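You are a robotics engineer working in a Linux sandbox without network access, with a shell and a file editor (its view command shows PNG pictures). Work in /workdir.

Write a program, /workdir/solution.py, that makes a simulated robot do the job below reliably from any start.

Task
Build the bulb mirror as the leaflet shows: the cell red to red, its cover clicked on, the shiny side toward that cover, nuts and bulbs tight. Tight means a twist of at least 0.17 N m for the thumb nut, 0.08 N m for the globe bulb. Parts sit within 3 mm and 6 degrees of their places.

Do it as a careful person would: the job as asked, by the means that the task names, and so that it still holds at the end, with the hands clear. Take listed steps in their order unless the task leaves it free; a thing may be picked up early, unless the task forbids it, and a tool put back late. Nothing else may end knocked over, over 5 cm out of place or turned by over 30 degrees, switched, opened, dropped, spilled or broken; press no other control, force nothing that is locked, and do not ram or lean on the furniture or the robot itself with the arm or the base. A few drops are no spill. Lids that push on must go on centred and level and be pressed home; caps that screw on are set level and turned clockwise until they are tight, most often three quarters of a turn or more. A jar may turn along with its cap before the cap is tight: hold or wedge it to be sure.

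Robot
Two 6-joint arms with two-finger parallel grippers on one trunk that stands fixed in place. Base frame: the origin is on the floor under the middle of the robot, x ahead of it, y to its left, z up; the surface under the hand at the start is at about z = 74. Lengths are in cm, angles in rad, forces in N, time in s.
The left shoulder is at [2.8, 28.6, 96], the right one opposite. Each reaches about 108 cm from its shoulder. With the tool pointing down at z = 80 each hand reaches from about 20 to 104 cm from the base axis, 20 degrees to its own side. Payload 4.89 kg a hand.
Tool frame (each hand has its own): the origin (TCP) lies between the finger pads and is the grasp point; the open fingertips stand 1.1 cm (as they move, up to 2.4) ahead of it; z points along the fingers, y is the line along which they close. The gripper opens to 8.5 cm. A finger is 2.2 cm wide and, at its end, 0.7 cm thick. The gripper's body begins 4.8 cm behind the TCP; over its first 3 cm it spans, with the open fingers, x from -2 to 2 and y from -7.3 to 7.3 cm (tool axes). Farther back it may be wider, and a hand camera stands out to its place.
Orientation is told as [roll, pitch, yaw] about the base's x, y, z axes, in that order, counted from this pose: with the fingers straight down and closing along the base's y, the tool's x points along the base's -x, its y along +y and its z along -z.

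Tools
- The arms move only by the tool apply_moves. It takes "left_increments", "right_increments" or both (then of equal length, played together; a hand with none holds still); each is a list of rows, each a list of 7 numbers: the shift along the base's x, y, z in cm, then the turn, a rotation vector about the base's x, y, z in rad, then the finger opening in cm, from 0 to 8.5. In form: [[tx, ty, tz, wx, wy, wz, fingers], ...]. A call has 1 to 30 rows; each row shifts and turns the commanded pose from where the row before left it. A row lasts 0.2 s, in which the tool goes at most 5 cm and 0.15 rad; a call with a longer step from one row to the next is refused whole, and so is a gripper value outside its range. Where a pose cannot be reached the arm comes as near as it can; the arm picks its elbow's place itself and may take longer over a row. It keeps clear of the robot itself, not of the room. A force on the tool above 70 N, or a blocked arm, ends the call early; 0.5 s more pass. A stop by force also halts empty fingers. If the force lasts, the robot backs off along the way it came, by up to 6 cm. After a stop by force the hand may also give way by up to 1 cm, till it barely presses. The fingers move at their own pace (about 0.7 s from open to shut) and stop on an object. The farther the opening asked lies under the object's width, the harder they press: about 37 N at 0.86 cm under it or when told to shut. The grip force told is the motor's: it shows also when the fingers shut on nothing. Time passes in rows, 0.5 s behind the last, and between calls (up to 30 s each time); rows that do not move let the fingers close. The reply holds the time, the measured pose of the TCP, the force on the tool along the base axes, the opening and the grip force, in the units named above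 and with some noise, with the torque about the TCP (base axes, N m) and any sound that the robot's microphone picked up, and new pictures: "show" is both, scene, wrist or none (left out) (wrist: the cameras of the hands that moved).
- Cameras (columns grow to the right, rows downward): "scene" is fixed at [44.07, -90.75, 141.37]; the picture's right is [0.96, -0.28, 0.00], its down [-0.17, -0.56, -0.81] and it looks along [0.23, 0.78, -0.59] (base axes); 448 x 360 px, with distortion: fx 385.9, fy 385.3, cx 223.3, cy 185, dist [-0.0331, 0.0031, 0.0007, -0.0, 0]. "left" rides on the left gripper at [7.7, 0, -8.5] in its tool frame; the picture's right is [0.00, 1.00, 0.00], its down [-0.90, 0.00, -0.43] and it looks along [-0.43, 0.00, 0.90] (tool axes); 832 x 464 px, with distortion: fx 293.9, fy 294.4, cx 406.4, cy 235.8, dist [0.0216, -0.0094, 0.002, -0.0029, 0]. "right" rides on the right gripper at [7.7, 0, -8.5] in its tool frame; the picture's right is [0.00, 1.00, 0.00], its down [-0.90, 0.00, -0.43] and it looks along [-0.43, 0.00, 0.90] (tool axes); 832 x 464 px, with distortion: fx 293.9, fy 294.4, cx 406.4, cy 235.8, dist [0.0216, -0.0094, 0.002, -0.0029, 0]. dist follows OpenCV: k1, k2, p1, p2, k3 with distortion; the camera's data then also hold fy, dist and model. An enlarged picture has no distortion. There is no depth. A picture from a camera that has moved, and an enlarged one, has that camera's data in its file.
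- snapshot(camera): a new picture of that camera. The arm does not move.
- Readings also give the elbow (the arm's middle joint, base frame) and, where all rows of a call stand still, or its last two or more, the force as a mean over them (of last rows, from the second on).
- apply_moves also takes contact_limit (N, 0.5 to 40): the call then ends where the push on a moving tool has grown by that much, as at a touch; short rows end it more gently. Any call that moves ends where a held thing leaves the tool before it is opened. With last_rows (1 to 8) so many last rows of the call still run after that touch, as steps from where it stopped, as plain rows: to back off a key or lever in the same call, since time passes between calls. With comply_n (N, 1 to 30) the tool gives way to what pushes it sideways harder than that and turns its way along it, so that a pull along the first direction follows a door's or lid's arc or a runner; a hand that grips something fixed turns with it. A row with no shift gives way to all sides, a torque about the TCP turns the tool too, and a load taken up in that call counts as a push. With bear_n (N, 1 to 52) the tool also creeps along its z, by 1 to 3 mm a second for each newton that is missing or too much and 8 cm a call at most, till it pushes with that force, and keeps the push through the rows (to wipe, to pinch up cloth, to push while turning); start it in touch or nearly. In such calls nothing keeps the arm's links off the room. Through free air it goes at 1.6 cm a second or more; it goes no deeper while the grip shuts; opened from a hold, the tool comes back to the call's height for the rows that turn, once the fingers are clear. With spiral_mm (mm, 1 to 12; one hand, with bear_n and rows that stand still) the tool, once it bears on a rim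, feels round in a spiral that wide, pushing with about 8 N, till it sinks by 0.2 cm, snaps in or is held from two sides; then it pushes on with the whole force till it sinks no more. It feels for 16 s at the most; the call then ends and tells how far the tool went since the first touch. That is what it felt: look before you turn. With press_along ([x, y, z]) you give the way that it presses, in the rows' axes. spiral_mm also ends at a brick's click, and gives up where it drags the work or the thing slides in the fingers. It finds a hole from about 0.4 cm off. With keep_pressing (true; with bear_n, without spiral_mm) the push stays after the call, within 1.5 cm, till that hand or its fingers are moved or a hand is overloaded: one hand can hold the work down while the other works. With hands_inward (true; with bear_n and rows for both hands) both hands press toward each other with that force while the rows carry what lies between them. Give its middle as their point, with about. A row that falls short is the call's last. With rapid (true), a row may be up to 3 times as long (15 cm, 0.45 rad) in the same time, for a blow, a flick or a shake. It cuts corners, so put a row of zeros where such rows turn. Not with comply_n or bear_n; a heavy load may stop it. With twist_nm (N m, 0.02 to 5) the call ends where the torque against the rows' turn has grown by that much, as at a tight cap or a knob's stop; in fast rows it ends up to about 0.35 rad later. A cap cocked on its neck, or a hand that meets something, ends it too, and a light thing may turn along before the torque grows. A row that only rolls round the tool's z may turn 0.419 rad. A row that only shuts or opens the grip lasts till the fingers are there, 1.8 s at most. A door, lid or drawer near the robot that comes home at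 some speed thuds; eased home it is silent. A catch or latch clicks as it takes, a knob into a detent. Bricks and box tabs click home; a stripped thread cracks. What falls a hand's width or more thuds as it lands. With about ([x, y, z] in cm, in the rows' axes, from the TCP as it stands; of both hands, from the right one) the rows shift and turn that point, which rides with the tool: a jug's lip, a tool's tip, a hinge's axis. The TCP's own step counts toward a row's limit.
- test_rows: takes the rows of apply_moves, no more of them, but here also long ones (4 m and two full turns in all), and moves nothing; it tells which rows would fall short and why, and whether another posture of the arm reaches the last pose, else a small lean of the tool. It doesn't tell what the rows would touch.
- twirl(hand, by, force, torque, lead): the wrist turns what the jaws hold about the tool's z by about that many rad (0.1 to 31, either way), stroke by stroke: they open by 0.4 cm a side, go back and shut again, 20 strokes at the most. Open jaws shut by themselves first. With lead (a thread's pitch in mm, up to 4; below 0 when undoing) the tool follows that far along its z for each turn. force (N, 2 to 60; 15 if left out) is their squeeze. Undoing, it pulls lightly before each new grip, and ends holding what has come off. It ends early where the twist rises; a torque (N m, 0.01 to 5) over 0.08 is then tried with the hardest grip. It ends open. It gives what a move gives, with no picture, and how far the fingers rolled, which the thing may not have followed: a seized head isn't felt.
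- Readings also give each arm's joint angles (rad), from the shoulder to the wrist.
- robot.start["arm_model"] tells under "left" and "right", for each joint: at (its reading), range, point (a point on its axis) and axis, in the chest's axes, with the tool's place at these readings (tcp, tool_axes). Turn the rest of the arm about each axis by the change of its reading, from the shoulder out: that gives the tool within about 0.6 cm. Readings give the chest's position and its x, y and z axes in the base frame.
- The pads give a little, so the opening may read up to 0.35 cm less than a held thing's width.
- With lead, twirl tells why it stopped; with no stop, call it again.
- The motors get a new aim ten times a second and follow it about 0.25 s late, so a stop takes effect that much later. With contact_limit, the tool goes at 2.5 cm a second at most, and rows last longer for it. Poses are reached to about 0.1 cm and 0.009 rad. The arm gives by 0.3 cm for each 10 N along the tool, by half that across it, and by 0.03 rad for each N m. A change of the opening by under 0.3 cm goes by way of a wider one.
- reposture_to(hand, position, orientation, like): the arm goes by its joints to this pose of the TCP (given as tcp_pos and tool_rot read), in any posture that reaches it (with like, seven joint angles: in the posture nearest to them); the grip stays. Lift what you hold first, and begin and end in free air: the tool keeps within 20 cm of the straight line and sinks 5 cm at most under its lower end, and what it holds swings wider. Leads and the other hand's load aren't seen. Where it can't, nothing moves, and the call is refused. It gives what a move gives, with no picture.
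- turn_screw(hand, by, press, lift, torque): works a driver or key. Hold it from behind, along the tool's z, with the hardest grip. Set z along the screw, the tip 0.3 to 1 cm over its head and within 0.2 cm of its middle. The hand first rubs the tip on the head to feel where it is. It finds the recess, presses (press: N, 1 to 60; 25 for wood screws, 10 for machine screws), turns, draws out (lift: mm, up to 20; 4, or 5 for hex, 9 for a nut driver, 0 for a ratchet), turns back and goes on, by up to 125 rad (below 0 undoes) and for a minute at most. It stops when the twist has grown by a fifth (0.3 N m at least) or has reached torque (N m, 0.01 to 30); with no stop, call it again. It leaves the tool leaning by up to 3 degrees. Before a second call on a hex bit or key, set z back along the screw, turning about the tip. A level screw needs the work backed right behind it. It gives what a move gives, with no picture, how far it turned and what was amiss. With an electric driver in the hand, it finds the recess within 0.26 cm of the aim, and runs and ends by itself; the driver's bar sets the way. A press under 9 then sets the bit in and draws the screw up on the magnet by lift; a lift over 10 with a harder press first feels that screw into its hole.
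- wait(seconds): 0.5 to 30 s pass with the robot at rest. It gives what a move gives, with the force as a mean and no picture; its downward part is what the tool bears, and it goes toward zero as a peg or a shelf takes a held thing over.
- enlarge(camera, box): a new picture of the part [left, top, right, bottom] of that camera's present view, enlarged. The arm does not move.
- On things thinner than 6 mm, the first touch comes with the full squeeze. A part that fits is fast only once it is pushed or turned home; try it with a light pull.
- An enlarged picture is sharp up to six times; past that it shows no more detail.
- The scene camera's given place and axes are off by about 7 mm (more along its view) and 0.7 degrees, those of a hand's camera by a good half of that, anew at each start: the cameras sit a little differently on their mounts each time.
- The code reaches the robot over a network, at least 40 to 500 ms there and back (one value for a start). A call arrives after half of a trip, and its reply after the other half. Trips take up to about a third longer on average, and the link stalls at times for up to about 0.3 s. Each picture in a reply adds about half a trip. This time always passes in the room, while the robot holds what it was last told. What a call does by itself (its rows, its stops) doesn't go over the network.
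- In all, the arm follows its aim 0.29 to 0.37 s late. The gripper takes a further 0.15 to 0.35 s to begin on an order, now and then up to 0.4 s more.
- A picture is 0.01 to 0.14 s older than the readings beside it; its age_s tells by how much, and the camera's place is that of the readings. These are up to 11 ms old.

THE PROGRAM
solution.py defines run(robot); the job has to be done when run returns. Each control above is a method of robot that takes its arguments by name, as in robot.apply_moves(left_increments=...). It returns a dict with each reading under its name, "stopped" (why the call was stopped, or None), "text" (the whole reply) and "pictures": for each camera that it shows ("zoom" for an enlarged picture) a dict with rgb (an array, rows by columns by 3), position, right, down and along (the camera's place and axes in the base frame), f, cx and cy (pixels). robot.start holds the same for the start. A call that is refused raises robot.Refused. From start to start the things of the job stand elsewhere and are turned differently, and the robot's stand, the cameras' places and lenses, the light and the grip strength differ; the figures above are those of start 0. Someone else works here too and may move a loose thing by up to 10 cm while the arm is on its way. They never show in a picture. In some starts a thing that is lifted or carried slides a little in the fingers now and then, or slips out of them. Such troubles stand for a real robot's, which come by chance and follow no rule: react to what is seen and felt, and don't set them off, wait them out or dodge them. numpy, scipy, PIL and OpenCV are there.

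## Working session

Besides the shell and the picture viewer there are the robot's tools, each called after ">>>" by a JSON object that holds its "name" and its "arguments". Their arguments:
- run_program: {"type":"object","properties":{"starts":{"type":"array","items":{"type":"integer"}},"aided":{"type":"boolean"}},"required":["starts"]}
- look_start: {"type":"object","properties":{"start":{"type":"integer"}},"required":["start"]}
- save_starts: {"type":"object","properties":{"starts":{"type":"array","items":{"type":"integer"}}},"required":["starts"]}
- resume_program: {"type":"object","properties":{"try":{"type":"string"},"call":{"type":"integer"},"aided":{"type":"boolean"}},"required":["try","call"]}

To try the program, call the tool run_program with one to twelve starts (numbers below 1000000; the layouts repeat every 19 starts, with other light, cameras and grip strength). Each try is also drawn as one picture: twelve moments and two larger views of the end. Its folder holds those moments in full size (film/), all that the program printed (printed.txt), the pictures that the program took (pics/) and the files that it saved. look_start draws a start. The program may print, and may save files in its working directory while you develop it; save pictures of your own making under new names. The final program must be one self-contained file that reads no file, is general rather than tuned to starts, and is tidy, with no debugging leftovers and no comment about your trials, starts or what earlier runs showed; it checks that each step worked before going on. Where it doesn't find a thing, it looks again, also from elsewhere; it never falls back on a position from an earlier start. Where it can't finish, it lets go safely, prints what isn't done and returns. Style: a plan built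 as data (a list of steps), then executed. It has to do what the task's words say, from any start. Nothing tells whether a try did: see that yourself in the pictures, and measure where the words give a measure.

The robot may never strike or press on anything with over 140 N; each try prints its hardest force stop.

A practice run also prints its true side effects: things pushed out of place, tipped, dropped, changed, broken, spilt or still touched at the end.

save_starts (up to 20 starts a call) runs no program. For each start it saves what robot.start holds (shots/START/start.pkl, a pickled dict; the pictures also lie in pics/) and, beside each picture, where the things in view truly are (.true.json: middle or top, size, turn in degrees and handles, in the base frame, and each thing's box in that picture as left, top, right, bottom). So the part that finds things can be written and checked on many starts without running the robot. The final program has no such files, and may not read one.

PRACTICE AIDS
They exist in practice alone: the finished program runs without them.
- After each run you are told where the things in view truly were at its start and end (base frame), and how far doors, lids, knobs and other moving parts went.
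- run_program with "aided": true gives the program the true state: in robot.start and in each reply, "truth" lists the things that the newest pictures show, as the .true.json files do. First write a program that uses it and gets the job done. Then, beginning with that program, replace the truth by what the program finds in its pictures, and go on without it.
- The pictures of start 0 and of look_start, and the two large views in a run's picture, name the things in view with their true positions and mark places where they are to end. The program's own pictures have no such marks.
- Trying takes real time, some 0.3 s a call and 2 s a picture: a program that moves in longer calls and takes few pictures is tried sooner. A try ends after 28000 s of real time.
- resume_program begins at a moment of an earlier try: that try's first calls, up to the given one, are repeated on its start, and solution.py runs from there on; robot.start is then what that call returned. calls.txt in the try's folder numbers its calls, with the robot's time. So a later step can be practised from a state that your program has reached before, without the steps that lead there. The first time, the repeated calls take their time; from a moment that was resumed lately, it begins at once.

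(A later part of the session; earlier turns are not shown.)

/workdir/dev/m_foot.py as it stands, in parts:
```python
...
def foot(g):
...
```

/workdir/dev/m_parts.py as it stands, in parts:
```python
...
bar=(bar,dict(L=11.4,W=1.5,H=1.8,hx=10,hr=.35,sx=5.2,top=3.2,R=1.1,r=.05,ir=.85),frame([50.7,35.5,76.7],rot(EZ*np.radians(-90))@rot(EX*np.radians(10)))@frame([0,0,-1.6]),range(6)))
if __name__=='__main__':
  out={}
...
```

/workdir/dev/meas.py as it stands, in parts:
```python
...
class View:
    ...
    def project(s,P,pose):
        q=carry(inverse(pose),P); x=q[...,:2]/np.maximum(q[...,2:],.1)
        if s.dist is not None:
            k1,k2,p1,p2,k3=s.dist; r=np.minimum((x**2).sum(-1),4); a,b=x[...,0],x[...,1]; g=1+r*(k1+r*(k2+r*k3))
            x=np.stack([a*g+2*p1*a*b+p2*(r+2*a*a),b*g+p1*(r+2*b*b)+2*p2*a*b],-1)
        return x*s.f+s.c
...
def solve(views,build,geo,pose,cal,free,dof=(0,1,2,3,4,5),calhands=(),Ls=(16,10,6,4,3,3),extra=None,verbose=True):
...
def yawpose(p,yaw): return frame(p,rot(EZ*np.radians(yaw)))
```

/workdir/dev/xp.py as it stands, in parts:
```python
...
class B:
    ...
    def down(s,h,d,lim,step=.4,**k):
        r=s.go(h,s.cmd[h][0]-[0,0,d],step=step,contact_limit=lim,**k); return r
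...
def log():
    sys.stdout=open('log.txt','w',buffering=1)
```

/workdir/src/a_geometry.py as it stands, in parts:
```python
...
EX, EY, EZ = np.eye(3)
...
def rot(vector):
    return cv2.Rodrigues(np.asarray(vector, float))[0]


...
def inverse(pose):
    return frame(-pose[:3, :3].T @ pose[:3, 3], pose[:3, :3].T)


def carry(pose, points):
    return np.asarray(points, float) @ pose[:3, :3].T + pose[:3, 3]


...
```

```bash
cd /workdir && cut -c1-200 runs/010_start2/log.txt | sed -e 's/right //' | head -120; head -5 runs/010_start2/calls.txt; head -3 runs/008_start2/calls.txt; sed -n 108,116p runs/008_start2/calls.txt
```

```text
shut j7=2.803 -> [62.48, 6.99, 104.17] [-0.003, 0.004, -2.269] F [-0.5, 0.6, 0.2] M [0.01, -0.01, 0.0] w 2.35 0.0 t 498.3  
time_s: 498.3
left_tcp_pos: [44.87, 50.01, 103.41]
left_tool_rot: [0.002, 0.009, -0.009]
left_force: [0.4, 0.7, -0.6]
left_mean force: [0.02, 0.14, 0.26]
left_moment: [0.02, -0.03, 0.01]
left_grip_width: 5.05
left_finger_force: 0.0
left_joint angles: [-0.545, -0.248, 0.0, 2.065, 1.81, 1.576, -0.552]
left_elbow: [-2.51, 35.63, 137.01]
right_tcp_pos: [62.48, 6.99, 104.17]
right_tool_rot: [-0.003, 0.004, -2.269]
right_force: [-0.5, 0.6, 0.2]
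right_mean force: [-0.02, 0.36, 0.06]
right_moment: [0.01, -0.01, 0.0]
right_grip_width: 2.35
right_finger_force: 0.0
right_joint angles: [0.532, 0.611, 0.0, 1.025, 1.637, 1.566, 2.803]
right_elbow: [26.67, -28.84, 130.57]
joints allow a turn about the tool's z of: [0.175, -5.76]
chest position: [-0.0, 0.01, 96.0]
chest axes: [[1.0, 0.0, 0.0], [0.0, 1.0, 0.0], [0.0, 0.0, 1.0]]
fine j7=2.861 -> [62.47, 6.99, 104.17] [-0.003, 0.004, -2.328] F [-0.2, 0.2, -0.3] M [0.01, 0.0, 0.03] w 2.35 0.1 t 501.4  
time_s: 501.4
left_tcp_pos: [44.87, 50.01, 103.41]
left_tool_rot: [0.002, 0.009, -0.009]
left_force: [0.0, -0.4, -0.2]
left_mean force: [-0.04, -0.01, -0.1]
left_moment: [0.01, -0.03, 0.0]
left_grip_width: 5.05
left_finger_force: 0.1
left_joint angles: [-0.545, -0.248, 0.0, 2.065, 1.81, 1.576, -0.552]
left_elbow: [-2.51, 35.63, 137.01]
right_tcp_pos: [62.47, 6.99, 104.17]
right_tool_rot: [-0.003, 0.004, -2.328]
right_force: [-0.2, 0.2, -0.3]
right_mean force: [-0.05, -0.15, -0.1]
right_moment: [0.01, 0.0, 0.03]
right_grip_width: 2.35
right_finger_force: 0.1
right_joint angles: [0.532, 0.611, 0.0, 1.025, 1.637, 1.566, 2.861]
right_elbow: [26.67, -28.84, 130.57]
joints allow a turn about the tool's z of: [0.175, -5.934]
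chest position: [-0.0, 0.01, 96.0]
chest axes: [[1.0, 0.0, 0.0], [0.0, 1.0, 0.0], [0.0, 0.0, 1.0]]
fine j7=2.925 -> [62.47, 7.08, 104.17] [-0.003, 0.003, -2.391] F [0.6, 0.4, -0.2] M [-0.05, -0.03, 0.01] w 2.35 0.1 t 504.4  
fine j7=2.983 -> [62.5, 7.07, 104.16] [-0.004, 0.003, -2.449] F [0.7, 0.1, -0.1] M [0.0, 0.05, 0.0] w 2.35 0.0 t 507.5  
fine j7=3.042 -> [62.49, 7.07, 104.15] [-0.004, 0.004, -2.508] F [0.1, 0.1, -0.1] M [0.0, 0.01, 0.01] w 2.35 0.1 t 510.6  
fine j7=3.058 -> [62.61, 6.97, 104.15] [-0.004, 0.004, -2.526] F [0.6, 0.9, 0.3] M [-0.03, 0.02, 0.05] w 2.35 0.1 t 513.7  
fine j7=3.06 -> [62.67, 6.78, 104.14] [-0.012, 0.009, -2.534] F [-0.5, -0.1, -0.1] M [-0.03, 0.0, -0.02] w 2.35 0.2 t 516.8  
fine j7=3.065 -> [62.76, 6.57, 104.13] [-0.016, 0.002, -2.543] F [0.4, 0.4, 0.8] M [-0.03, 0.01, -0.01] w 2.35 0.1 t 519.9  
fine j7=3.06 -> [62.89, 6.37, 104.14] [-0.023, 0.007, -2.543] F [-0.1, -1.4, -0.2] M [-0.01, -0.04, 0.01] w 2.35 0.0 t 523.0  
fine j7=3.063 -> [62.98, 6.18, 104.12] [-0.032, 0.011, -2.552] F [0.4, -0.1, -1.6] M [0.03, 0.0, 0.0] w 2.35 0.0 t 526.0  
fine j7=3.058 -> [63.09, 5.96, 104.13] [-0.035, 0.003, -2.552] F [0.0, 0.5, -0.8] M [0.03, -0.03, 0.0] w 2.35 0.0 t 529.0  
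fine j7=3.061 -> [63.2, 5.8, 104.1] [-0.042, 0.009, -2.56] F [0.0, -0.4, -0.3] M [-0.03, -0.01, 0.04] w 2.35 0.0 t 532.1  
fine j7=3.058 -> [63.29, 5.6, 104.12] [-0.042, 0.009, -2.56] F [0.1, -0.1, 0.2] M [-0.03, -0.02, -0.01] w 2.35 0.0 t 535.2  
fine j7=3.061 -> [63.45, 5.43, 104.11] [-0.054, 0.007, -2.569] F [0.9, -0.5, 0.0] M [0.0, 0.04, -0.01] w 2.35 0.0 t 538.3  
fine j7=3.058 -> [63.52, 5.26, 104.11] [-0.054, 0.007, -2.569] F [-0.2, 0.8, -0.3] M [0.01, 0.01, -0.04] w 2.35 0.0 t 541.4  
fine j7=3.061 -> [63.62, 5.03, 104.11] [-0.063, 0.012, -2.578] F [0.2, -0.5, -0.4] M [0.03, -0.04, 0.01] w 2.35 0.0 t 544.5  
fine j7=3.061 -> [63.71, 4.81, 104.1] [-0.072, 0.009, -2.585] F [0.2, 0.7, -0.7] M [0.03, 0.01, 0.01] w 2.35 0.1 t 547.6  
fine j7=3.06 -> [63.81, 4.69, 104.1] [-0.072, 0.009, -2.585] F [-0.8, -0.4, -0.3] M [0.0, 0.02, 0.01] w 2.35 0.1 t 550.7  
fine j7=3.061 -> [63.91, 4.46, 104.09] [-0.078, 0.014, -2.593] F [-0.2, 0.6, 0.1] M [0.01, 0.0, 0.0] w 2.35 0.1 t 553.8  
fine j7=3.058 -> [64.06, 4.25, 104.12] [-0.084, 0.007, -2.594] F [-0.3, -0.3, -0.1] M [-0.01, 0.0, -0.01] w 2.35 0.0 t 556.8  
fine j7=3.061 -> [64.15, 4.13, 104.13] [-0.091, 0.012, -2.603] F [-0.3, 0.1, 0.3] M [-0.01, 0.0, 0.0] w 2.35 0.1 t 559.9  
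fine j7=3.063 -> [64.22, 3.84, 104.12] [-0.099, 0.016, -2.611] F [1.1, 0.4, -0.5] M [-0.01, -0.01, 0.0] w 2.35 0.0 t 563.0  
fine j7=3.06 -> [64.31, 3.65, 104.15] [-0.103, 0.009, -2.611] F [0.3, -0.3, 0.2] M [0.03, -0.01, 0.05] w 2.35 0.0 t 566.1  
fine j7=3.063 -> [64.44, 3.47, 104.15] [-0.11, 0.012, -2.62] F [0.1, 0.3, -0.2] M [0.0, 0.01, 0.0] w 2.35 0.0 t 569.1  
fine j7=3.06 -> [64.53, 3.36, 104.12] [-0.11, 0.012, -2.62] F [-0.9, 0.2, -0.7] M [0.01, -0.01, 0.01] w 2.35 0.0 t 572.2  
open j7=3.056 -> [64.51, 3.26, 104.11] [-0.119, 0.017, -2.621] F [0.2, -0.8, 0.1] M [0.02, -0.04, 0.01] w 4.55 0.0 t 574.1  
[ 62.46   6.98 102.  ] -> [64.04, 4.09, 103.67] [-0.122, 0.011, -2.613] F [-0.6, 0.4, -0.5] M [0.04, -0.01, 0.01] w 4.55 0.1 t 576.1  
[ 68.7 -12.2  82. ] -> [64.38, 4.38, 91.39] [-0.153, 0.033, -2.62] F [0.2, -1.7, 5.4] M [0.11, 0.09, -0.02] w 4.71 0.8 t 582.5  {'stops so far': '1, the hardest at 70 N'}
[ 68.7  -12.2   77.02] -> [64.41, 4.92, 87.51] [-0.157, 0.026, -2.623] F [-2.2, 15.3, 27.2] M [-0.25, 0.31, -0.17] w 7.2 8.8 t 585.3  {'stops so far': '1, the hardest at 70 N'}
[ 68.7  -12.2   77.02] -> [64.42, 4.87, 87.51] [-0.159, 0.028, -2.623] F [-2.2, 14.7, 26.8] M [-0.22, 0.3, -0.15] w 7.2 8.5 t 591.4  {'stops so far': '1, the hardest at 70 N'}
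[62.46 -3.02 93.55] -> [63.81, 5.01, 102.54] [-0.159, 0.028, -2.613] F [-0.8, 0.5, 0.9] M [0.03, -0.02, 0.01] w 0.02 23.7 t 598.4  {'stops so far': '1, the hardest at 70 N'}
[62.46 -3.02 93.35] -> [63.89, 4.99, 102.32] [-0.159, 0.028, -2.613] F [0.7, 0.2, 1.1] M [-0.01, 0.0, -0.05] w 0.02 23.5 t 600.4  {'stops so far': '1, the hardest at 70 N'}
[62.46 -3.02 91.85] -> [63.85, 5.0, 100.88] [-0.159, 0.028, -2.613] F [-0.9, 0.1, 0.5] M [0.02, 0.02, 0.01] w 0.02 23.4 t 603.5  {'stops so far': '1, the hardest at 70 N'}
[62.46 -3.12 93.35] -> [63.86, 4.89, 102.4] [-0.159, 0.028, -2.615] F [0.5, 1.1, 0.0] M [0.0, 0.0, 0.01] w 0.02 23.3 t 604.7  {'stops so far': '1, the hardest at 70 N'}
[62.46 -3.12 91.85] -> [63.83, 4.92, 100.88] [-0.158, 0.028, -2.613] F [-0.6, -0.5, 0.3] M [-0.03, 0.01, -0.02] w 0.02 23.2 t 607.8  {'stops so far': '1, the hardest at 70 N'}
[62.46 -2.92 93.35] -> [63.84, 5.09, 102.39] [-0.158, 0.028, -2.613] F [-0.4, 0.0, 1.0] M [0.03, 0.0, 0.03] w 0.02 23.4 t 609.0  {'stops so far': '1, the hardest at 70 N'}
[62.46 -2.92 91.85] -> [63.85, 5.09, 100.81] [-0.158, 0.028, -2.613] F [-0.4, 0.1, -0.5] M [0.0, -0.02, -0.02] w 0.02 23.5 t 612.1  {'stops so far': '1, the hardest at 70 N'}
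[62.56 -3.02 93.35] -> [63.97, 5.0, 102.32] [-0.159, 0.028, -2.614] F [0.2, 0.6, -0.9] M [-0.03, 0.02, -0.02] w 0.02 24.1 t 613.3  {'stops so far': '1, the hardest at 70 N'}
[62.56 -3.02 91.85] -> [63.93, 5.0, 100.88] [-0.159, 0.028, -2.613] F [0.2, 0.5, -0.4] M [0.02, -0.02, 0.01] w 0.02 23.8 t 616.4  {'stops so far': '1, the hardest at 70 N'}
[62.36 -3.02 93.35] -> [63.77, 5.01, 102.39] [-0.159, 0.028, -2.615] F [-0.2, 0.4, -0.5] M [0.01, -0.01, 0.05] w 0.02 23.6 t 617.7  {'stops so far': '1, the hardest at 70 N'}
[62.36 -3.02 91.85] -> [63.77, 5.01, 100.85] [-0.159, 0.028, -2.613] F [-0.5, 0.5, 0.0] M [0.0, 0.02, 0.03] w 0.02 23.5 t 620.7  {'stops so far': '1, the hardest at 70 N'}
[62.56 -3.12 93.35] -> [63.96, 4.9, 102.34] [-0.159, 0.028, -2.614] F [0.6, -0.4, -0.5] M [-0.02, 0.02, -0.01] w 0.02 23.6 t 622.1  {'stops so far': '1, the hardest at 70 N'}
[62.56 -3.12 91.85] -> [63.95, 4.9, 100.85] [-0.159, 0.028, -2.613] F [0.5, -0.9, 0.0] M [0.02, 0.0, 0.01] w 0.02 23.5 t 625.2  {'stops so far': '1, the hardest at 70 N'}
[62.56 -2.92 93.35] -> [63.95, 5.11, 102.32] [-0.159, 0.028, -2.613] F [0.4, 1.0, 0.5] M [-0.01, 0.0, 0.0] w 0.02 23.0 t 626.5  {'stops so far': '1, the hardest at 70 N'}
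[62.56 -2.92 91.85] -> [63.95, 5.13, 100.79] [-0.159, 0.028, -2.613] F [0.8, 0.1, -0.5] M [0.03, -0.01, 0.01] w 0.02 23.4 t 629.5  {'stops so far': '1, the hardest at 70 N'}
[62.36 -3.12 93.35] -> [63.74, 4.84, 102.34] [-0.159, 0.028, -2.615] F [-0.7, 0.0, 0.1] M [0.02, -0.01, 0.0] w 0.02 23.3 t 630.8  {'stops so far': '1, the hardest at 70 N'}
[62.36 -3.12 91.85] -> [63.76, 4.93, 100.9] [-0.159, 0.028, -2.613] F [0.5, -0.9, 0.1] M [0.0, -0.01, -0.04] w 0.02 23.5 t 633.9  {'stops so far': '1, the hardest at 70 N'}
[62.36 -2.92 93.35] -> [63.73, 5.05, 102.39] [-0.159, 0.028, -2.613] F [-0.1, -0.1, 0.3] M [0.03, -0.05, -0.03] w 0.02 23.4 t 635.2  {'stops so far': '1, the hardest at 70 N'}
[62.36 -2.92 91.85] -> [63.73, 5.1, 100.88] [-0.159, 0.028, -2.613] F [0.1, 0.6, 0.1] M [0.0, -0.01, 0.01] w 0.02 23.4 t 638.3  {'stops so far': '1, the hardest at 70 N'}
[62.46 -3.22 93.35] -> [63.82, 4.87, 102.4] [-0.159, 0.028, -2.615] F [-0.5, 0.3, -0.6] M [0.0, 0.0, 0.0] w 0.02 23.2 t 639.6  {'stops so far': '1, the hardest at 70 N'}
[62.46 -3.22 91.85] -> [63.82, 4.81, 100.9] [-0.159, 0.028, -2.613] F [0.3, -0.3, -0.5] M [-0.01, 0.0, 0.02] w 0.02 23.2 t 642.7  {'stops so far': '1, the hardest at 70 N'}
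[62.46 -2.82 93.35] -> [63.86, 5.15, 102.33] [-0.159, 0.028, -2.613] F [-0.9, -0.2, 0.5] M [-0.02, 0.03, 0.0] w 0.02 23.3 t 643.9  {'stops so far': '1, the hardest at 70 N'}
[62.46 -2.82 91.85] -> [63.84, 5.18, 100.85] [-0.159, 0.028, -2.613] F [0.2, -0.1, -0.2] M [0.04, 0.02, -0.03] w 0.02 24.0 t 647.0  {'stops so far': '1, the hardest at 70 N'}
1 1.7 s apply_moves
2 3.6 s apply_moves
3 6.8 s apply_moves
4 9.2 s apply_moves
5 10.5 s apply_moves
1 1.7 s apply_moves
2 3.6 s apply_moves
3 6.8 s apply_moves
108 215.6 s apply_moves
109 217.3 s apply_moves
110 217.7 s snapshot
111 216.2 s apply_moves
112 218.0 s apply_moves
113 221.5 s apply_moves
114 223.6 s apply_moves
115 224.8 s apply_moves
116 228.9 s apply_moves
```

View /workdir/runs/010_start2/film.png

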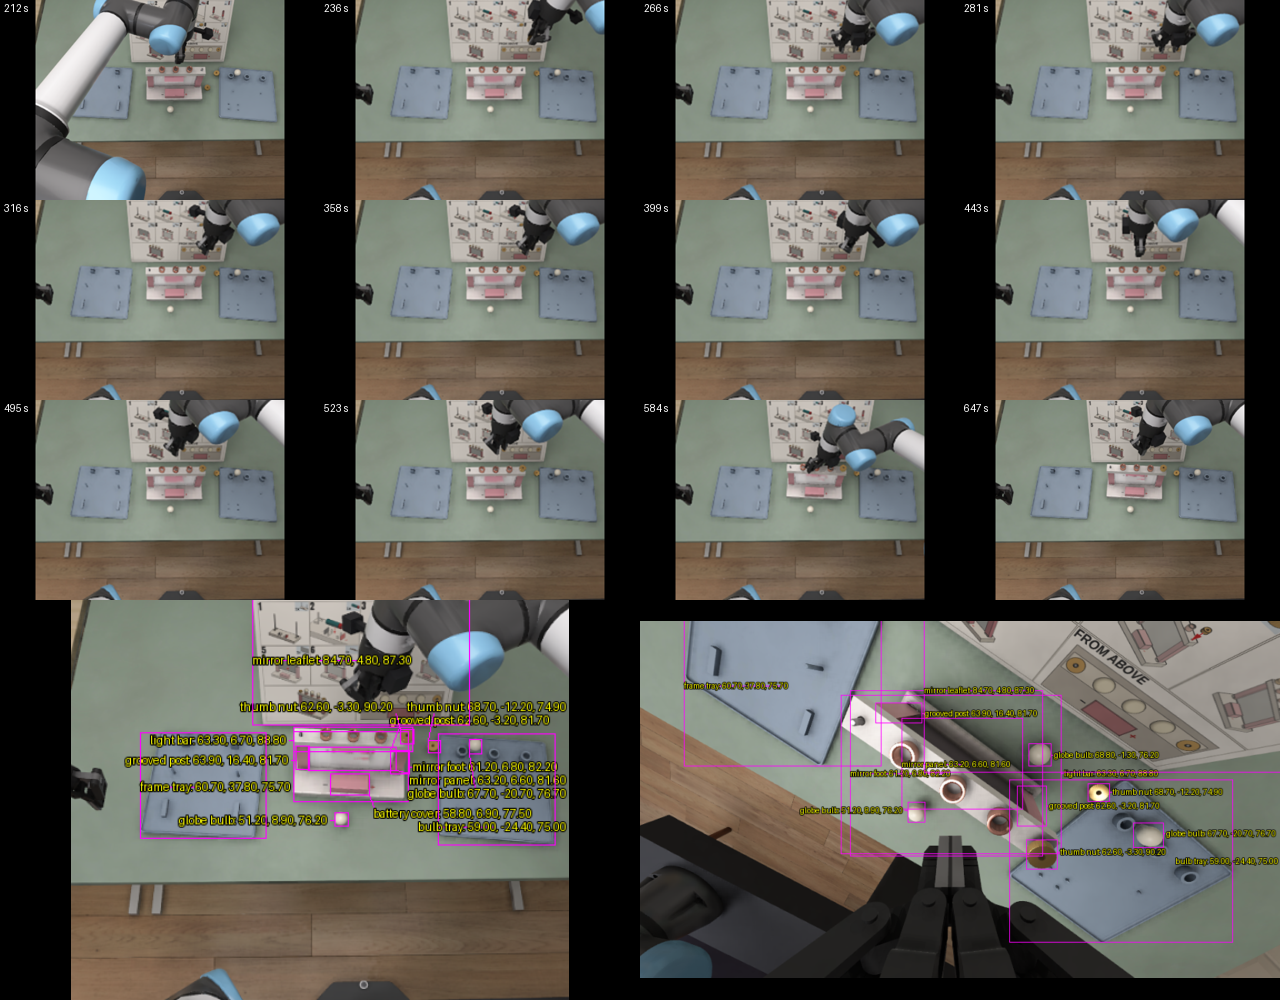

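```bash
cd /workdir
cat > dev/colours.py <<'E'
import sys; sys.path.insert(0,'/workdir/dev')
from meas import *
import json,glob
def truth(s):
    T={}
    for c in ['scene','left','right']:
        for t in json.load(open(f'/workdir/shots/{s%19}/pics/000_{c}.true.json'))['things']: T[(t['name'],tuple(t['centre']))]=t
    return list(T.values())
pts={}
for s in (0,1,3,6,7,8,9,12,13,14,15,18):
    S=pickle.load(open(f'/workdir/runs/009_start{s}/survey.pkl','rb')); T=truth(s); gs=[]
    for h,p in S:
        v=View(p,h); im=cv2.GaussianBlur(v.img,(0,0),.8)+6; L=np.log(im)
        a,b=L[...,0]-L[...,1],L[...,2]-L[...,1]
        m=(a<-.06)&(b<-.04)&(im[...,1]>50)&(abs(a-b)<.3); g=np.median(L[m],0); gs.append(np.exp(g)-6)
        def add(n,P):
            u=v.project(np.array(P,float),v.told)
            if 2<u[0]<829 and 2<u[1]<290:
                c=L[int(u[1]+.5),int(u[0]+.5)]-g; pts.setdefault(n,[]).append([c[0]-c[1],c[2]-c[1],c[1]])
        for t in T:
            n=t['name']; c=np.array(t['centre']); R=rot(EZ*np.radians(t['yaw']))
            if n=='globe bulb' and t['tilt']<20: add('bulb',c+[0,0,.8])
            if n=='thumb nut':
                for k in(-1,1): add('nut',c+[0,k*.75,.6])
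            if n=='battery cover': add('cover',c+[0,0,1.25])
            if n=='grooved post': add('postside',c); add('postside',c+[0,0,3])
            if n=='battery cell': add('teal',c); add('red',c+R@[2.7,0,0])
            if n=='mirror foot': add('foot',c*[1,1,0]+[0,0,76.2]+R@[0,2.5,0]); add('plate',c*[1,1,0]+[0,0,77.4]+R@[3.49,-2.4,0]);add('black',c*[1,1,0]+[0,0,77.4]+R@[-3.49,-2.4,0])
            if n=='mirror panel': add('paneltop',c+[0,0,5.43]+R@[3,0,0])
            if n=='light bar' and t['tilt']<8:
                for k in(-1,1): add('socket',c+[0,0,1.2]+R@[k*5.2,0,0]); add('bar',c+R@[k*8,0,0])
            if 'tray' in n: add('tray',c*[1,1,0]+[0,0,74.5]+R@[0,-10,0])
    print(s,np.round(np.median(gs[::2],0)),np.round(np.median(gs[1::2],0)),np.round(np.array(gs)[:,1]))
for n,v in pts.items():
    v=np.array(v); print(n.ljust(9),len(v),*[np.round(np.percentile(v[:,k],[5,25,50,75,95]),2) for k in range(3)])
E
python dev/colours.py
```

```text
0 [126. 136. 120.] [100. 110.  97.] [141. 120. 140. 107. 124. 108. 133. 112.]
1 [127. 138. 123.] [120. 135. 124.] [142. 137. 134. 136. 135. 126. 140. 134.]
3 [166. 183. 167.] [107. 115. 100.] [198. 116. 174. 105. 170. 113. 193. 122.]
6 [117. 127. 114.] [101. 112. 101.] [129. 127. 126. 111. 129. 112. 123. 107.]
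7 [124. 136. 122.] [126. 137. 121.] [136. 138. 137. 139. 116. 135. 138. 134.]
8 [129. 139. 121.] [112. 121. 108.] [148. 136. 142. 123. 133. 108. 136. 120.]
9 [125. 136. 121.] [108. 116. 100.] [155. 122. 140. 108. 126. 118. 131. 114.]
12 [107. 123. 114.] [115. 126. 115.] [134. 138. 122. 120. 121. 118. 125. 132.]
13 [123. 133. 119.] [ 97. 106.  96.] [132. 120. 133.  99. 133. 103. 136. 109.]
14 [131. 141. 124.] [101. 111.  95.] [143. 113. 149. 111. 139. 110. 130. 107.]
15 [125. 134. 120.] [110. 119. 104.] [147. 142. 139. 126. 123. 107. 130. 112.]
18 [122. 131. 113.] [125. 134. 119.] [132. 149. 121. 125. 129. 131. 140. 138.]
bulb      149 [0.12 0.12 0.12 0.13 0.13] [0.02 0.03 0.04 0.04 0.05] [0.17 0.3  0.39 0.43 0.53]
tray      108 [-0.01 -0.    0.    0.01  0.28] [0.06 0.18 0.19 0.2  0.21] [-0.19 -0.01  0.05  0.1   0.2 ]
teal      62 [-0.74 -0.68 -0.58 -0.43 -0.3 ] [0.13 0.14 0.14 0.15 0.17] [-0.51 -0.32 -0.24 -0.18  0.04]
red       62 [-0.3   0.44  0.85  1.31  1.45] [0.12 0.13 0.14 0.16 0.2 ] [-1.29 -1.11 -0.77 -0.5  -0.32]
nut       225 [0.07 0.19 0.29 0.32 0.36] [-0.5  -0.41 -0.37 -0.22  0.07] [-0.78 -0.57 -0.41 -0.16  0.64]
foot      68 [0.11 0.12 0.13 0.13 0.13] [0.08 0.09 0.09 0.09 0.1 ] [0.3  0.36 0.39 0.43 0.59]
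plate     78 [0.15 0.24 0.47 0.82 1.09] [0.08 0.08 0.09 0.1  0.11] [-1.16 -0.84 -0.28 -0.11  0.24]
black     74 [0.11 0.12 0.12 0.13 0.15] [0.08 0.09 0.09 0.1  0.11] [-1.15 -0.79 -0.36  0.    0.31]
postside  207 [0.32 0.37 0.38 0.4  0.43] [0.12 0.15 0.17 0.19 0.21] [-0.7  -0.59 -0.47 -0.38  0.06]
paneltop  45 [-0.    0.03  0.1   0.16  0.19] [0.04 0.14 0.19 0.21 0.22] [-0.72 -0.59 -0.47 -0.21 -0.09]
cover     51 [0.33 0.39 0.42 0.43 0.44] [0.14 0.15 0.16 0.16 0.17] [-0.13 -0.06  0.02  0.1   0.25]
socket    80 [0.13 0.18 0.29 0.4  0.49] [-0.04 -0.    0.03  0.07  0.09] [-0.92 -0.62 -0.4  -0.27 -0.04]
bar       86 [0.11 0.12 0.12 0.12 0.13] [0.08 0.09 0.09 0.09 0.1 ] [0.01 0.33 0.37 0.41 0.5 ]
```

```bash
cd /workdir && cat > dev/ortho.py <<'E'
import sys; sys.path.insert(0,'/workdir/dev')
from meas import *
import json
def truth(s):
    T={}
    for c in ['scene','left','right']:
        for t in json.load(open(f'/workdir/shots/{s%19}/pics/000_{c}.true.json'))['things']: T[(t['name'],tuple(t['centre']))]=t
    return list(T.values())
def ortho(v,pose,z,half=14,res=16):
    g=np.arange(-half,half,1/res); X,Y=np.meshgrid(g,-g); P=np.stack([X,Y,0*X+z],-1)
    u=v.project(carry(pose,P),v.told).astype(np.float32); im=cv2.remap(v.rgb[...,::-1].copy(),u[...,0],u[...,1],cv2.INTER_CUBIC)
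    for k in range(-12,13,4):
        i=int((k+half)*res); im[i,::4]=255; im[::4,i]=255
        cv2.putText(im,str(k),(i,12),0,.4,(0,255,255)); cv2.putText(im,str(-k),(0,i),0,.4,(0,255,255))
    return im
if __name__=='__main__':
    ims=[]
    for s,n,i in((0,'bulb tray',5),(1,'bulb tray',5),(7,'bulb tray',5),(0,'frame tray',4),(0,'frame tray',2),(7,'frame tray',2)):
        S=pickle.load(open(f'/workdir/runs/009_start{s}/survey.pkl','rb')); t=[t for t in truth(s) if t['name']==n][0]
        pose=yawpose([*t['centre'][:2],74],t['yaw']); v=View(S[i][1],S[i][0]); print(carry(inverse(pose),v.told[:3,3]).round(1)); ims.append(ortho(v,pose,.5))
    cv2.imwrite('/workdir/tmp/o.png',np.vstack([np.hstack(ims[:3]),np.hstack(ims[3:])]))
    for s in range(19):
        T=truth(s); o=''
        for tn,names in(('bulb tray',['battery cell']),('frame tray',['grooved post','mirror panel'])):
            t=[t for t in T if t['name']==tn]
            if not t: continue
            t=t[0]; pose=yawpose([*t['centre'][:2],74],t['yaw'])
            for u in T:
                if u['name'] in names: o+=f" {u['name'][-5:]} {carry(inverse(pose),u['centre']).round(1)} {u['yaw']-t['yaw']:.0f}/{u['tilt']}"
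        print(s,o)
E
python dev/ortho.py; python -c "
import pickle,cv2,numpy as np
D=pickle.load(open('/workdir/runs/005_start2/data.pkl','rb'))
print([d['name'] for d in D])
ims=[cv2.resize(d['zoom']['rgb'][:461,:,::-1],(555,307)) for d in D if d['name'] in('panel','cover','nut')][:12]
while len(ims)%3: ims.append(ims[0]*0)
cv2.imwrite('/workdir/tmp/p.png',np.vstack([np.hstack(ims[i:i+3]) for i in range(0,len(ims),3)]))
"
```

```text
[ 8.  -3.1 47. ]
[20.  -7.3 47.1]
[28.1 -3.3 47.1]
[12.9 -2.  47. ]
[-21.2  -4.8  47.2]
[-2.  -4.7 47.4]
0   cell [-6.  -6.6  1.4] 0/11  post [-7.   1.8  6. ] 270/0  post [7.  1.8 6. ] 270/0 panel [0.1 9.2 5.9] 0/0
1   cell [-6.  -6.6  1.4] 0/11  post [-7.   1.9  6. ] -90/0  post [7.  1.8 6. ] -90/0 panel [0.1 9.2 5.9] 0/0
2   cell [-5.9 -6.7  1.4] 0/11  post [-7.   1.7  6. ] 270/0  post [7.  1.8 6. ] 270/0 panel [-0.1  9.1  5.9] 0/0
3   cell [-6.  -6.6  1.4] 0/11  post [-7.   1.9  6. ] 270/0  post [6.9 1.8 6. ] 270/0 panel [0.1 9.2 5.9] 0/0
4   cell [-6.  -6.6  1.4] 0/11  post [-7.   1.8  6. ] 270/0  post [7.  1.8 6. ] 270/0 panel [-0.   9.2  5.9] 0/0
5   cell [-6.  -6.6  1.4] 0/11  post [-6.9  1.7  6. ] 270/0  post [7.  1.8 6. ] 270/0 panel [-0.   9.1  5.9] 0/0
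6   cell [-6.  -6.6  1.4] 0/11  post [-7.   1.8  6. ] -90/0  post [7.  1.7 6. ] -90/0 panel [0.  9.2 5.9] 0/0
7   cell [-6.  -6.6  1.4] 0/11  post [-7.   1.8  6. ] -90/0  post [7.  1.9 6. ] -90/0 panel [-0.1  9.2  5.9] 0/0
8   cell [-6.  -6.6  1.4] 0/11  post [-7.   1.8  6. ] -90/0  post [7.  1.9 6. ] -90/0 panel [-0.   9.3  5.9] 0/0
9   cell [-6.  -6.6  1.4] 0/11  post [-7.   1.7  6. ] -90/0  post [7.  1.8 6. ] -90/0 panel [-0.1  9.2  5.9] 0/0
10   cell [-6.  -6.6  1.4] 0/11  post [-7.   1.8  6. ] -90/0  post [7.  1.7 6. ] -90/0 panel [-0.   9.1  5.9] 0/0
11   cell [-6.  -6.7  1.4] 0/11  post [-7.   1.7  6. ] -90/0  post [7.  1.9 6. ] -90/0 panel [-0.1  9.2  5.9] 0/0
12   cell [-6.  -6.6  1.4] 0/11  post [-7.   1.9  6. ] 270/0  post [6.9 1.8 6. ] 270/0 panel [-0.   9.2  5.9] 0/0
13   cell [-5.9 -6.7  1.4] 0/11  post [-6.9  1.9  6. ] -90/0  post [7.  1.8 6. ] -90/0 panel [0.2 9.2 5.9] 0/0
14   cell [-6.  -6.6  1.4] 0/11  post [-7.   1.9  6. ] 270/0  post [7.  1.7 6. ] 270/0 panel [0.1 9.2 5.9] 0/0
15   cell [-6.  -6.6  1.4] 0/11  post [-7.   1.8  6. ] -90/0  post [7.  1.8 6. ] -90/0 panel [-0.   9.2  5.9] 0/0
16   cell [-6.  -6.7  1.4] 0/11  post [-7.   1.7  6. ] 270/0  post [7.  1.9 6. ] 270/0 panel [-0.1  9.2  5.9] 0/0
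17   cell [-5.9 -6.7  1.4] 0/11  post [-7.1  1.7  6. ] -90/0  post [6.9 1.8 6. ] -90/0 panel [-0.   9.2  5.9] 0/0
18   cell [-6.  -6.7  1.4] 0/11  post [-7.   1.7  6. ] 270/0  post [7.  1.8 6. ] 270/0 panel [-0.   9.2  5.9] 0/0
['foot', 'foot', 'foot', 'foot', 'foot', 'foot', 'cell', 'cell', 'cell', 'cover', 'cover', 'cover', 'nut', 'nut', 'nut', 'bulb', 'bulb', 'bulb', 'foot', 'foot', 'foot', 'foot', 'foot', 'foot', 'bar', 'bar', 'bar', 'bar', 'post', 'post', 'post', 'post', 'panel', 'panel', 'panel', 'panel']
```

View /workdir/tmp/o.png

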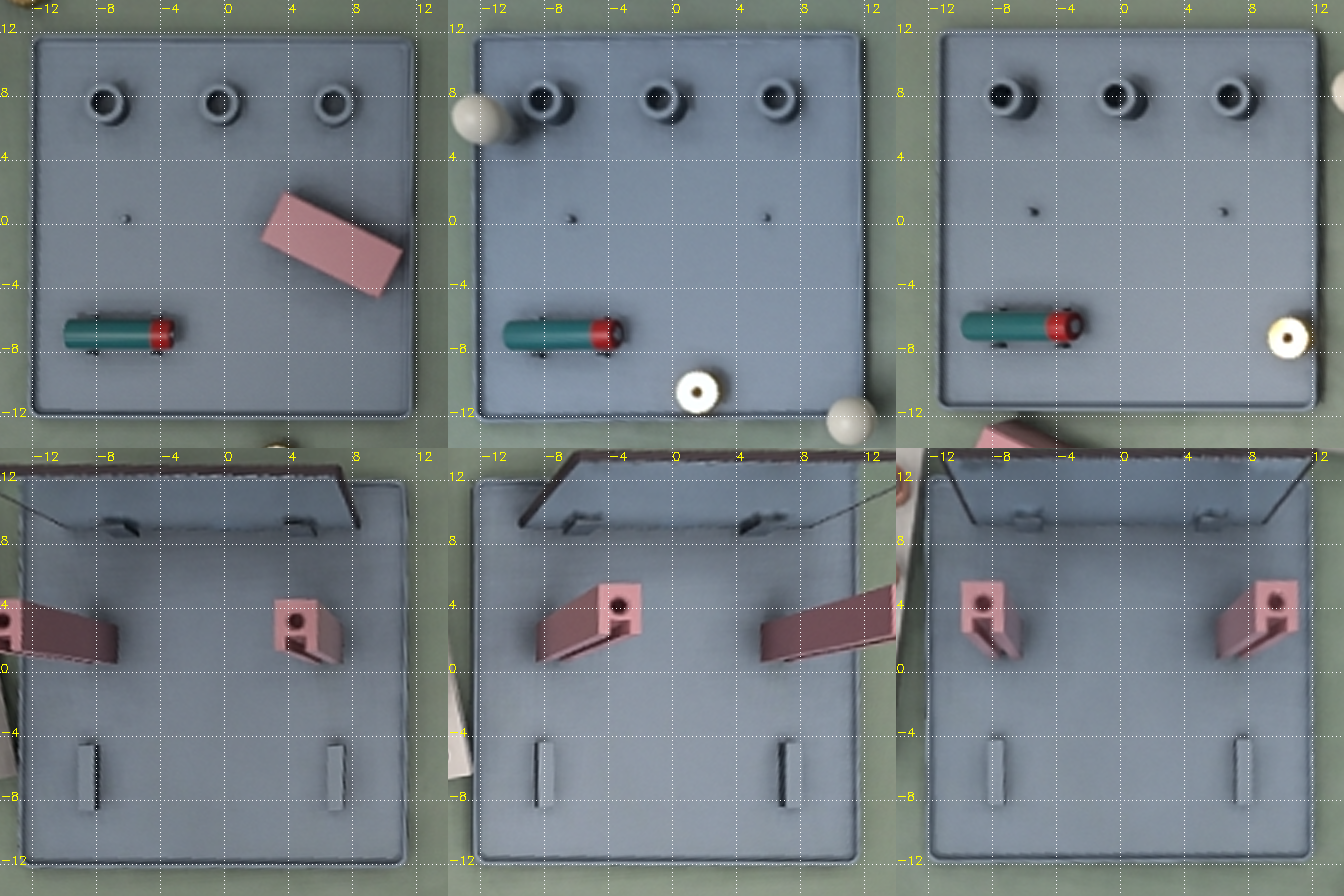

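View /workdir/tmp/p.png

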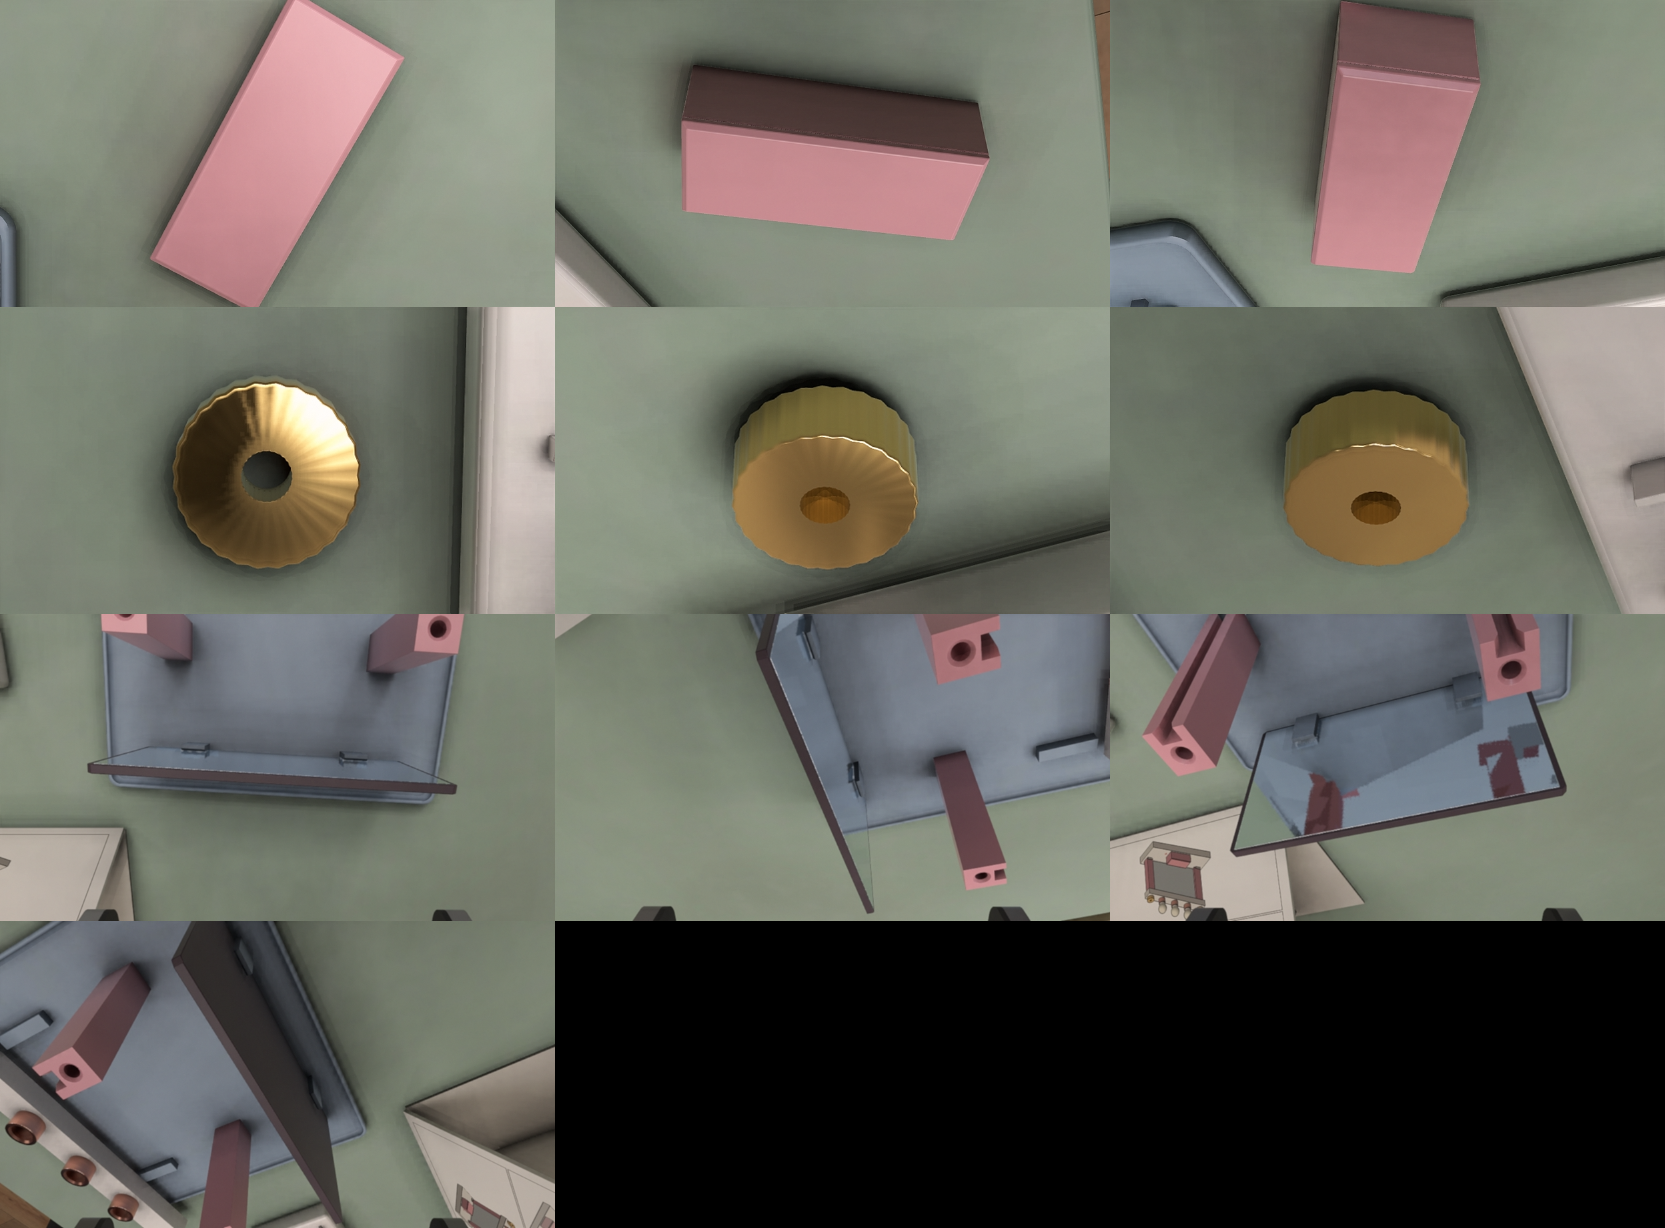

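```bash
cd /workdir && cat > src/_head.py <<'E'
"""Builds the bulb mirror: cell, cover, posts, panel, light bar, nuts and bulbs onto its foot.

Every part is described by a small solid model. The hand cameras are calibrated on the foot, parts are
found by colour and measured by fitting the models' edges, and each part is measured once more in the
fingers, by both hands' cameras, before it is put in. Lengths are in cm, angles in rad.
"""
from dataclasses import dataclass, field
from functools import lru_cache
from itertools import product

import cv2
import numpy as np
from scipy.ndimage import gaussian_filter1d
from scipy.spatial.transform import Rotation

E
cat > src/a_geometry.py <<'E'
# ---------------------------------------------------------------- geometry
EX, EY, EZ = np.eye(3)
TABLE = 74.0
DOWN = np.diag([-1.0, 1.0, -1.0])


def norm(vectors):
    return np.linalg.norm(vectors, axis=-1)


def unit(vectors):
    vectors = np.asarray(vectors, float)
    return vectors / (norm(vectors)[..., None] + 1e-12)


def rot(vector):
    return Rotation.from_rotvec(vector).as_matrix()


def rotvec(matrix):
    return Rotation.from_matrix(matrix[..., :3, :3]).as_rotvec()


def frame(place=(0, 0, 0), axes=np.eye(3)):
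    """A pose as a 4 x 4 matrix, or a stack of them."""
    pose = np.zeros(np.broadcast_shapes(np.shape(place)[:-1], np.shape(axes)[:-2]) + (4, 4))
    pose[..., :3, :3], pose[..., :3, 3], pose[..., 3, 3] = axes, place, 1
    return pose


def turned(axis, degrees):
    return frame(axes=rot(np.radians(degrees) * axis))


def inverse(pose):
    return np.linalg.inv(pose)


def carry(pose, points):
    """Points given in a pose's frame (or in each of a stack of poses), in the outer frame."""
    points = np.asarray(points, float)
    origin = pose[..., :3, 3]
    return points @ np.swapaxes(pose[..., :3, :3], -1, -2) + (origin if points.ndim == 1 else origin[..., None, :])


def shifted(pose, step):
    return frame(pose[..., :3, 3] + step, pose[..., :3, :3])


def twist(change):
    return frame(change[:3], rot(change[3:6]))


def wrap(angle):
    return (angle + np.pi) % (2 * np.pi) - np.pi


def angle_between(a, b):
    return np.arccos(np.clip((unit(a) * unit(b)).sum(-1), -1, 1))


def lean(tool):
    """How far a tool (or each of a stack) points away from straight down."""
    return angle_between(tool[..., :3, 2], -EZ)


def gap(a, b):
    """Distance and angle between two poses."""
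    return norm(a[:3, 3] - b[:3, 3]), norm(rotvec(b @ inverse(a)))


def between(a, b, count):
    """Poses on the straight way from a to b, without a."""
    share = np.arange(1, count + 1)[:, None] / count
    return frame(a[:3, 3] + share * (b[:3, 3] - a[:3, 3]), rot(share * rotvec(b @ inverse(a))) @ a[:3, :3])


def circle(count):
    angles = (np.arange(count) + 0.5) * 2 * np.pi / count
    return np.stack([np.cos(angles), np.sin(angles), 0 * angles], 1)


def lattice(*axes):
    return np.array(list(product(*axes)), float)


E
cat > src/b_models.py <<'E'
# ---------------------------------------------------------------- shapes
BOX, ROD, BALL = range(3)
NONE = np.zeros(3)


class Model:
    """A rigid shape: its solids, the edges that show in pictures, and spots of known colour."""

    def __init__(self, detail=0.25):
        self.detail = detail
        self.solids = np.zeros((0, 8))  # kind, middle, half size, rounding
        self.edges = np.zeros((0, 13))  # point, direction, normals of the two faces, rounding
        self.balls = []
        self.spots = np.zeros((0, 6))  # point, normal (none: it shows from all sides)
        self.colours = np.zeros(0, str)

    def solid(self, low, high, kind=BOX, rounding=0.0):
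        low, high = np.minimum(low, high), np.maximum(low, high)
        self.solids = np.vstack([self.solids, np.r_[kind, (low + high) / 2, (high - low) / 2, rounding]])

    def edge(self, points, direction, first, second, rounding=0.0):
        columns = [np.broadcast_to(vector, points.shape) for vector in (points, direction, first, second)]
        self.edges = np.vstack([self.edges, np.column_stack(columns + [np.full(len(points), rounding)])])

    def line(self, start, end, first, second=None, rounding=0.0):
        """A straight edge between two faces; with one face, a marking on it."""
        start, way = np.array(start, float), np.subtract(end, start)
        count = int(np.clip(norm(way) / self.detail, 3, 20))
        margin = min(0.25, 0.12 / norm(way))
        share = margin + (1 - 2 * margin) * (np.arange(count) + 0.5) / count
        self.edge(start + share[:, None] * way, unit(way), first, first if second is None else second, rounding)

    def ring(self, middle, radius, normal, rim=False, rounding=0.0, count=24):
        """A circle on a face: the rim of a cylinder, or the mouth of a hole."""
        out = circle(count)
        points = middle + (radius - rounding) * out - rounding * normal
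        self.edge(points, np.cross(EZ, out), normal, out if rim else normal, rounding)

    def box(self, low, high, rounding=0.0, standing=False):
        """A box with its edges; those that a standing box stands on lie in shadow and are left out."""
        self.solid(low, high, BOX, rounding)
        middle, half = np.add(low, high) / 2, np.abs(np.subtract(high, low)) / 2 - rounding
        for along, a, b in product(range(3), (-1, 1), (-1, 1)):
            first, second, way = a * np.eye(3)[along - 2], b * np.eye(3)[along - 1], half * np.eye(3)[along]
            if not (standing and (first + second)[2] < 0):
                point = middle + half * (first + second)
                self.line(point - way, point + way, first, second, rounding)

    def rod(self, x, y, bottom, top, radius, rims=(), rounding=0.0):
        self.solid([x - radius, y - radius, bottom], [x + radius, y + radius, top], ROD, rounding)
        for start, end in ((bottom, top), (top, bottom)):
            self.line([x, y, start], [x, y, end], NONE, rounding=radius)
        for side in rims:
            self.ring(np.array([x, y, top if side > 0 else bottom]), radius, side * EZ, True, rounding)

    def ball(self, middle, radius):
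        self.solid(middle - radius, middle + radius, BALL)
        self.balls.append((middle, radius))

    def paint(self, colour, points, normal=NONE):
        points = np.array(points, float)
        self.spots = np.vstack([self.spots, np.hstack([points, np.broadcast_to(normal, points.shape)])])
        self.colours = np.append(self.colours, [colour] * len(points))

    @lru_cache(maxsize=None)
    def skin(self, spacing):
        """Points all over the solids' surfaces."""
        points = []
        for kind, middle, half in zip(self.solids[:, 0], self.solids[:, 1:4], self.solids[:, 4:7]):
            step = max(spacing, half.max() / 12, np.median(half) / 2.5)
            cube = lattice(*[np.linspace(-1, 1, int(np.ceil(2 * size / step)) + 1) for size in half])
            cube = cube[np.abs(cube).max(1) == 1]
            if kind == ROD:
                cube[:, :2] = unit(cube[:, :2]) * np.abs(cube[:, :2]).max(1, keepdims=True)
            points.append(middle + half * (unit(cube) if kind == BALL else cube))
        return np.vstack(points)

    def outline(self, eye):
        """The edges that face an eye: points, directions, outward normals, and which are on the silhouette."""
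        points, ways, first, second = (self.edges[:, k:k + 3] for k in (0, 3, 6, 9))
        rounding = self.edges[:, 12]
        sight = unit(points - eye)
        out = unit(np.cross(ways, sight))
        out *= np.where(((first + second) * out).sum(1) < 0, -1, 1)[:, None]
        facing = np.sort([(first * sight).sum(1), (second * sight).sum(1)], 0)
        outer = ~first.any(1) | ((facing[0] < -0.06) & (facing[1] > 0))
        shown = outer | ((rounding == 0) & (facing[1] < -0.1))
        found = [((points + out * rounding[:, None])[shown], ways[shown], out[shown], outer[shown])]
        for middle, radius in self.balls:
            sight, ratio = unit(middle - eye), radius / norm(middle - eye)
            across = unit(np.cross(sight, [0.6, 0.64, 0.48]))
            out = circle(40) @ np.array([across, np.cross(sight, across), sight]) * np.sqrt(1 - ratio ** 2) - ratio * sight
            found.append((middle + radius * out, unit(np.cross(sight, out)), out, np.ones(40, bool)))
        return [np.concatenate(column) for column in zip(*found)]


class Solids:
    """The solids of several models, each at its pose."""

    def __init__(self, placed):
        placed = list(placed)
        rows = np.vstack([np.zeros((0, 8))] + [model.solids for model, _ in placed])
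        poses = np.array([pose for model, pose in placed for _ in model.solids]).reshape(-1, 4, 4)
        self.kind, self.half, self.rounding = rows[:, 0], rows[:, 4:7], rows[:, 7]
        self.axes = poses[:, :3, :3]
        self.middle = (poses @ np.c_[rows[:, 1:4], np.ones(len(rows))][..., None])[:, :3, 0]

    def distance(self, points, far=3.0):
        """How far each point is from the nearest solid, up to far."""
        flat = points.reshape(-1, 3)
        nearest = np.full(len(flat), far)
        extent = (np.abs(self.axes) @ self.half[..., None])[..., 0] + far
        near = ((self.middle + extent > flat.min(0)) & (self.middle - extent < flat.max(0))).all(1)
        for k in np.flatnonzero(near):
            close = np.flatnonzero((np.abs(flat - self.middle[k]) < extent[k]).all(1))
            local, half = np.abs((flat[close] - self.middle[k]) @ self.axes[k]), self.half[k]
            if self.kind[k] == BOX:
                over = local - half
            elif self.kind[k] == ROD:
                over = np.c_[norm(local[:, :2]) - half[0], local[:, 2] - half[2]]
            else:
                over = norm(local)[:, None] - half[0]
            nearest[close] = np.minimum(nearest[close], norm(np.maximum(over, 0)) + np.minimum(over.max(1), 0))
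        return nearest.reshape(points.shape[:-1])

    def hides(self, points, eye, grow):
        """Which points are hidden from the eye by the solids, grown by a margin."""
        if not len(points) or not len(self.kind):
            return np.zeros(len(points), bool)
        way = points.mean(0) - eye
        along = np.clip((self.middle - eye) @ way / (way @ way), 0, 1)
        near = norm(eye + along[:, None] * way - self.middle) < norm(self.half) + norm(points - eye - way).max() + 1
        kind, axes = self.kind[near, None], self.axes[near]
        half = (self.half + grow - 0.42 * self.rounding[:, None] * (grow < 0))[near, None]
        start, ray = (points - self.middle[near, None]) @ axes, (eye - points) @ axes + 1e-9
        ends = (-half - start) / ray, (half - start) / ray
        enter, leave = np.minimum(*ends).max(2), np.maximum(*ends).min(2)
        across = np.where(kind[..., None] == ROD, [1, 1, 0], 1)
        start, ray = start * across, ray * across
        length = (ray * ray).sum(2)
        closest = -(start * ray).sum(2) / length
        inside = closest ** 2 - ((start * start).sum(2) - half[..., 0] ** 2) / length
        chord = np.where(kind == BOX, np.inf, np.sqrt(np.maximum(inside, 0)))
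        enter, leave = np.maximum(enter, closest - chord), np.minimum(leave, closest + chord)
        return ((leave > np.maximum(enter, 0)) & (enter < 1)).any(0)


def tip_reach(opening):
    """How far the fingertips stand ahead of the TCP."""
    return float(np.interp(opening, (2, 3.3, 5, 6, 8.5), (2.42, 2.33, 2.1, 1.9, 1.1)))


@lru_cache(maxsize=None)
def gripper_model(opening):
    model, tip, pad = Model(), tip_reach(opening), opening / 2
    for side in (-1, 1):
        model.solid([-1.1, side * pad, tip - 3.75], [1.1, side * (pad + 0.7), tip])
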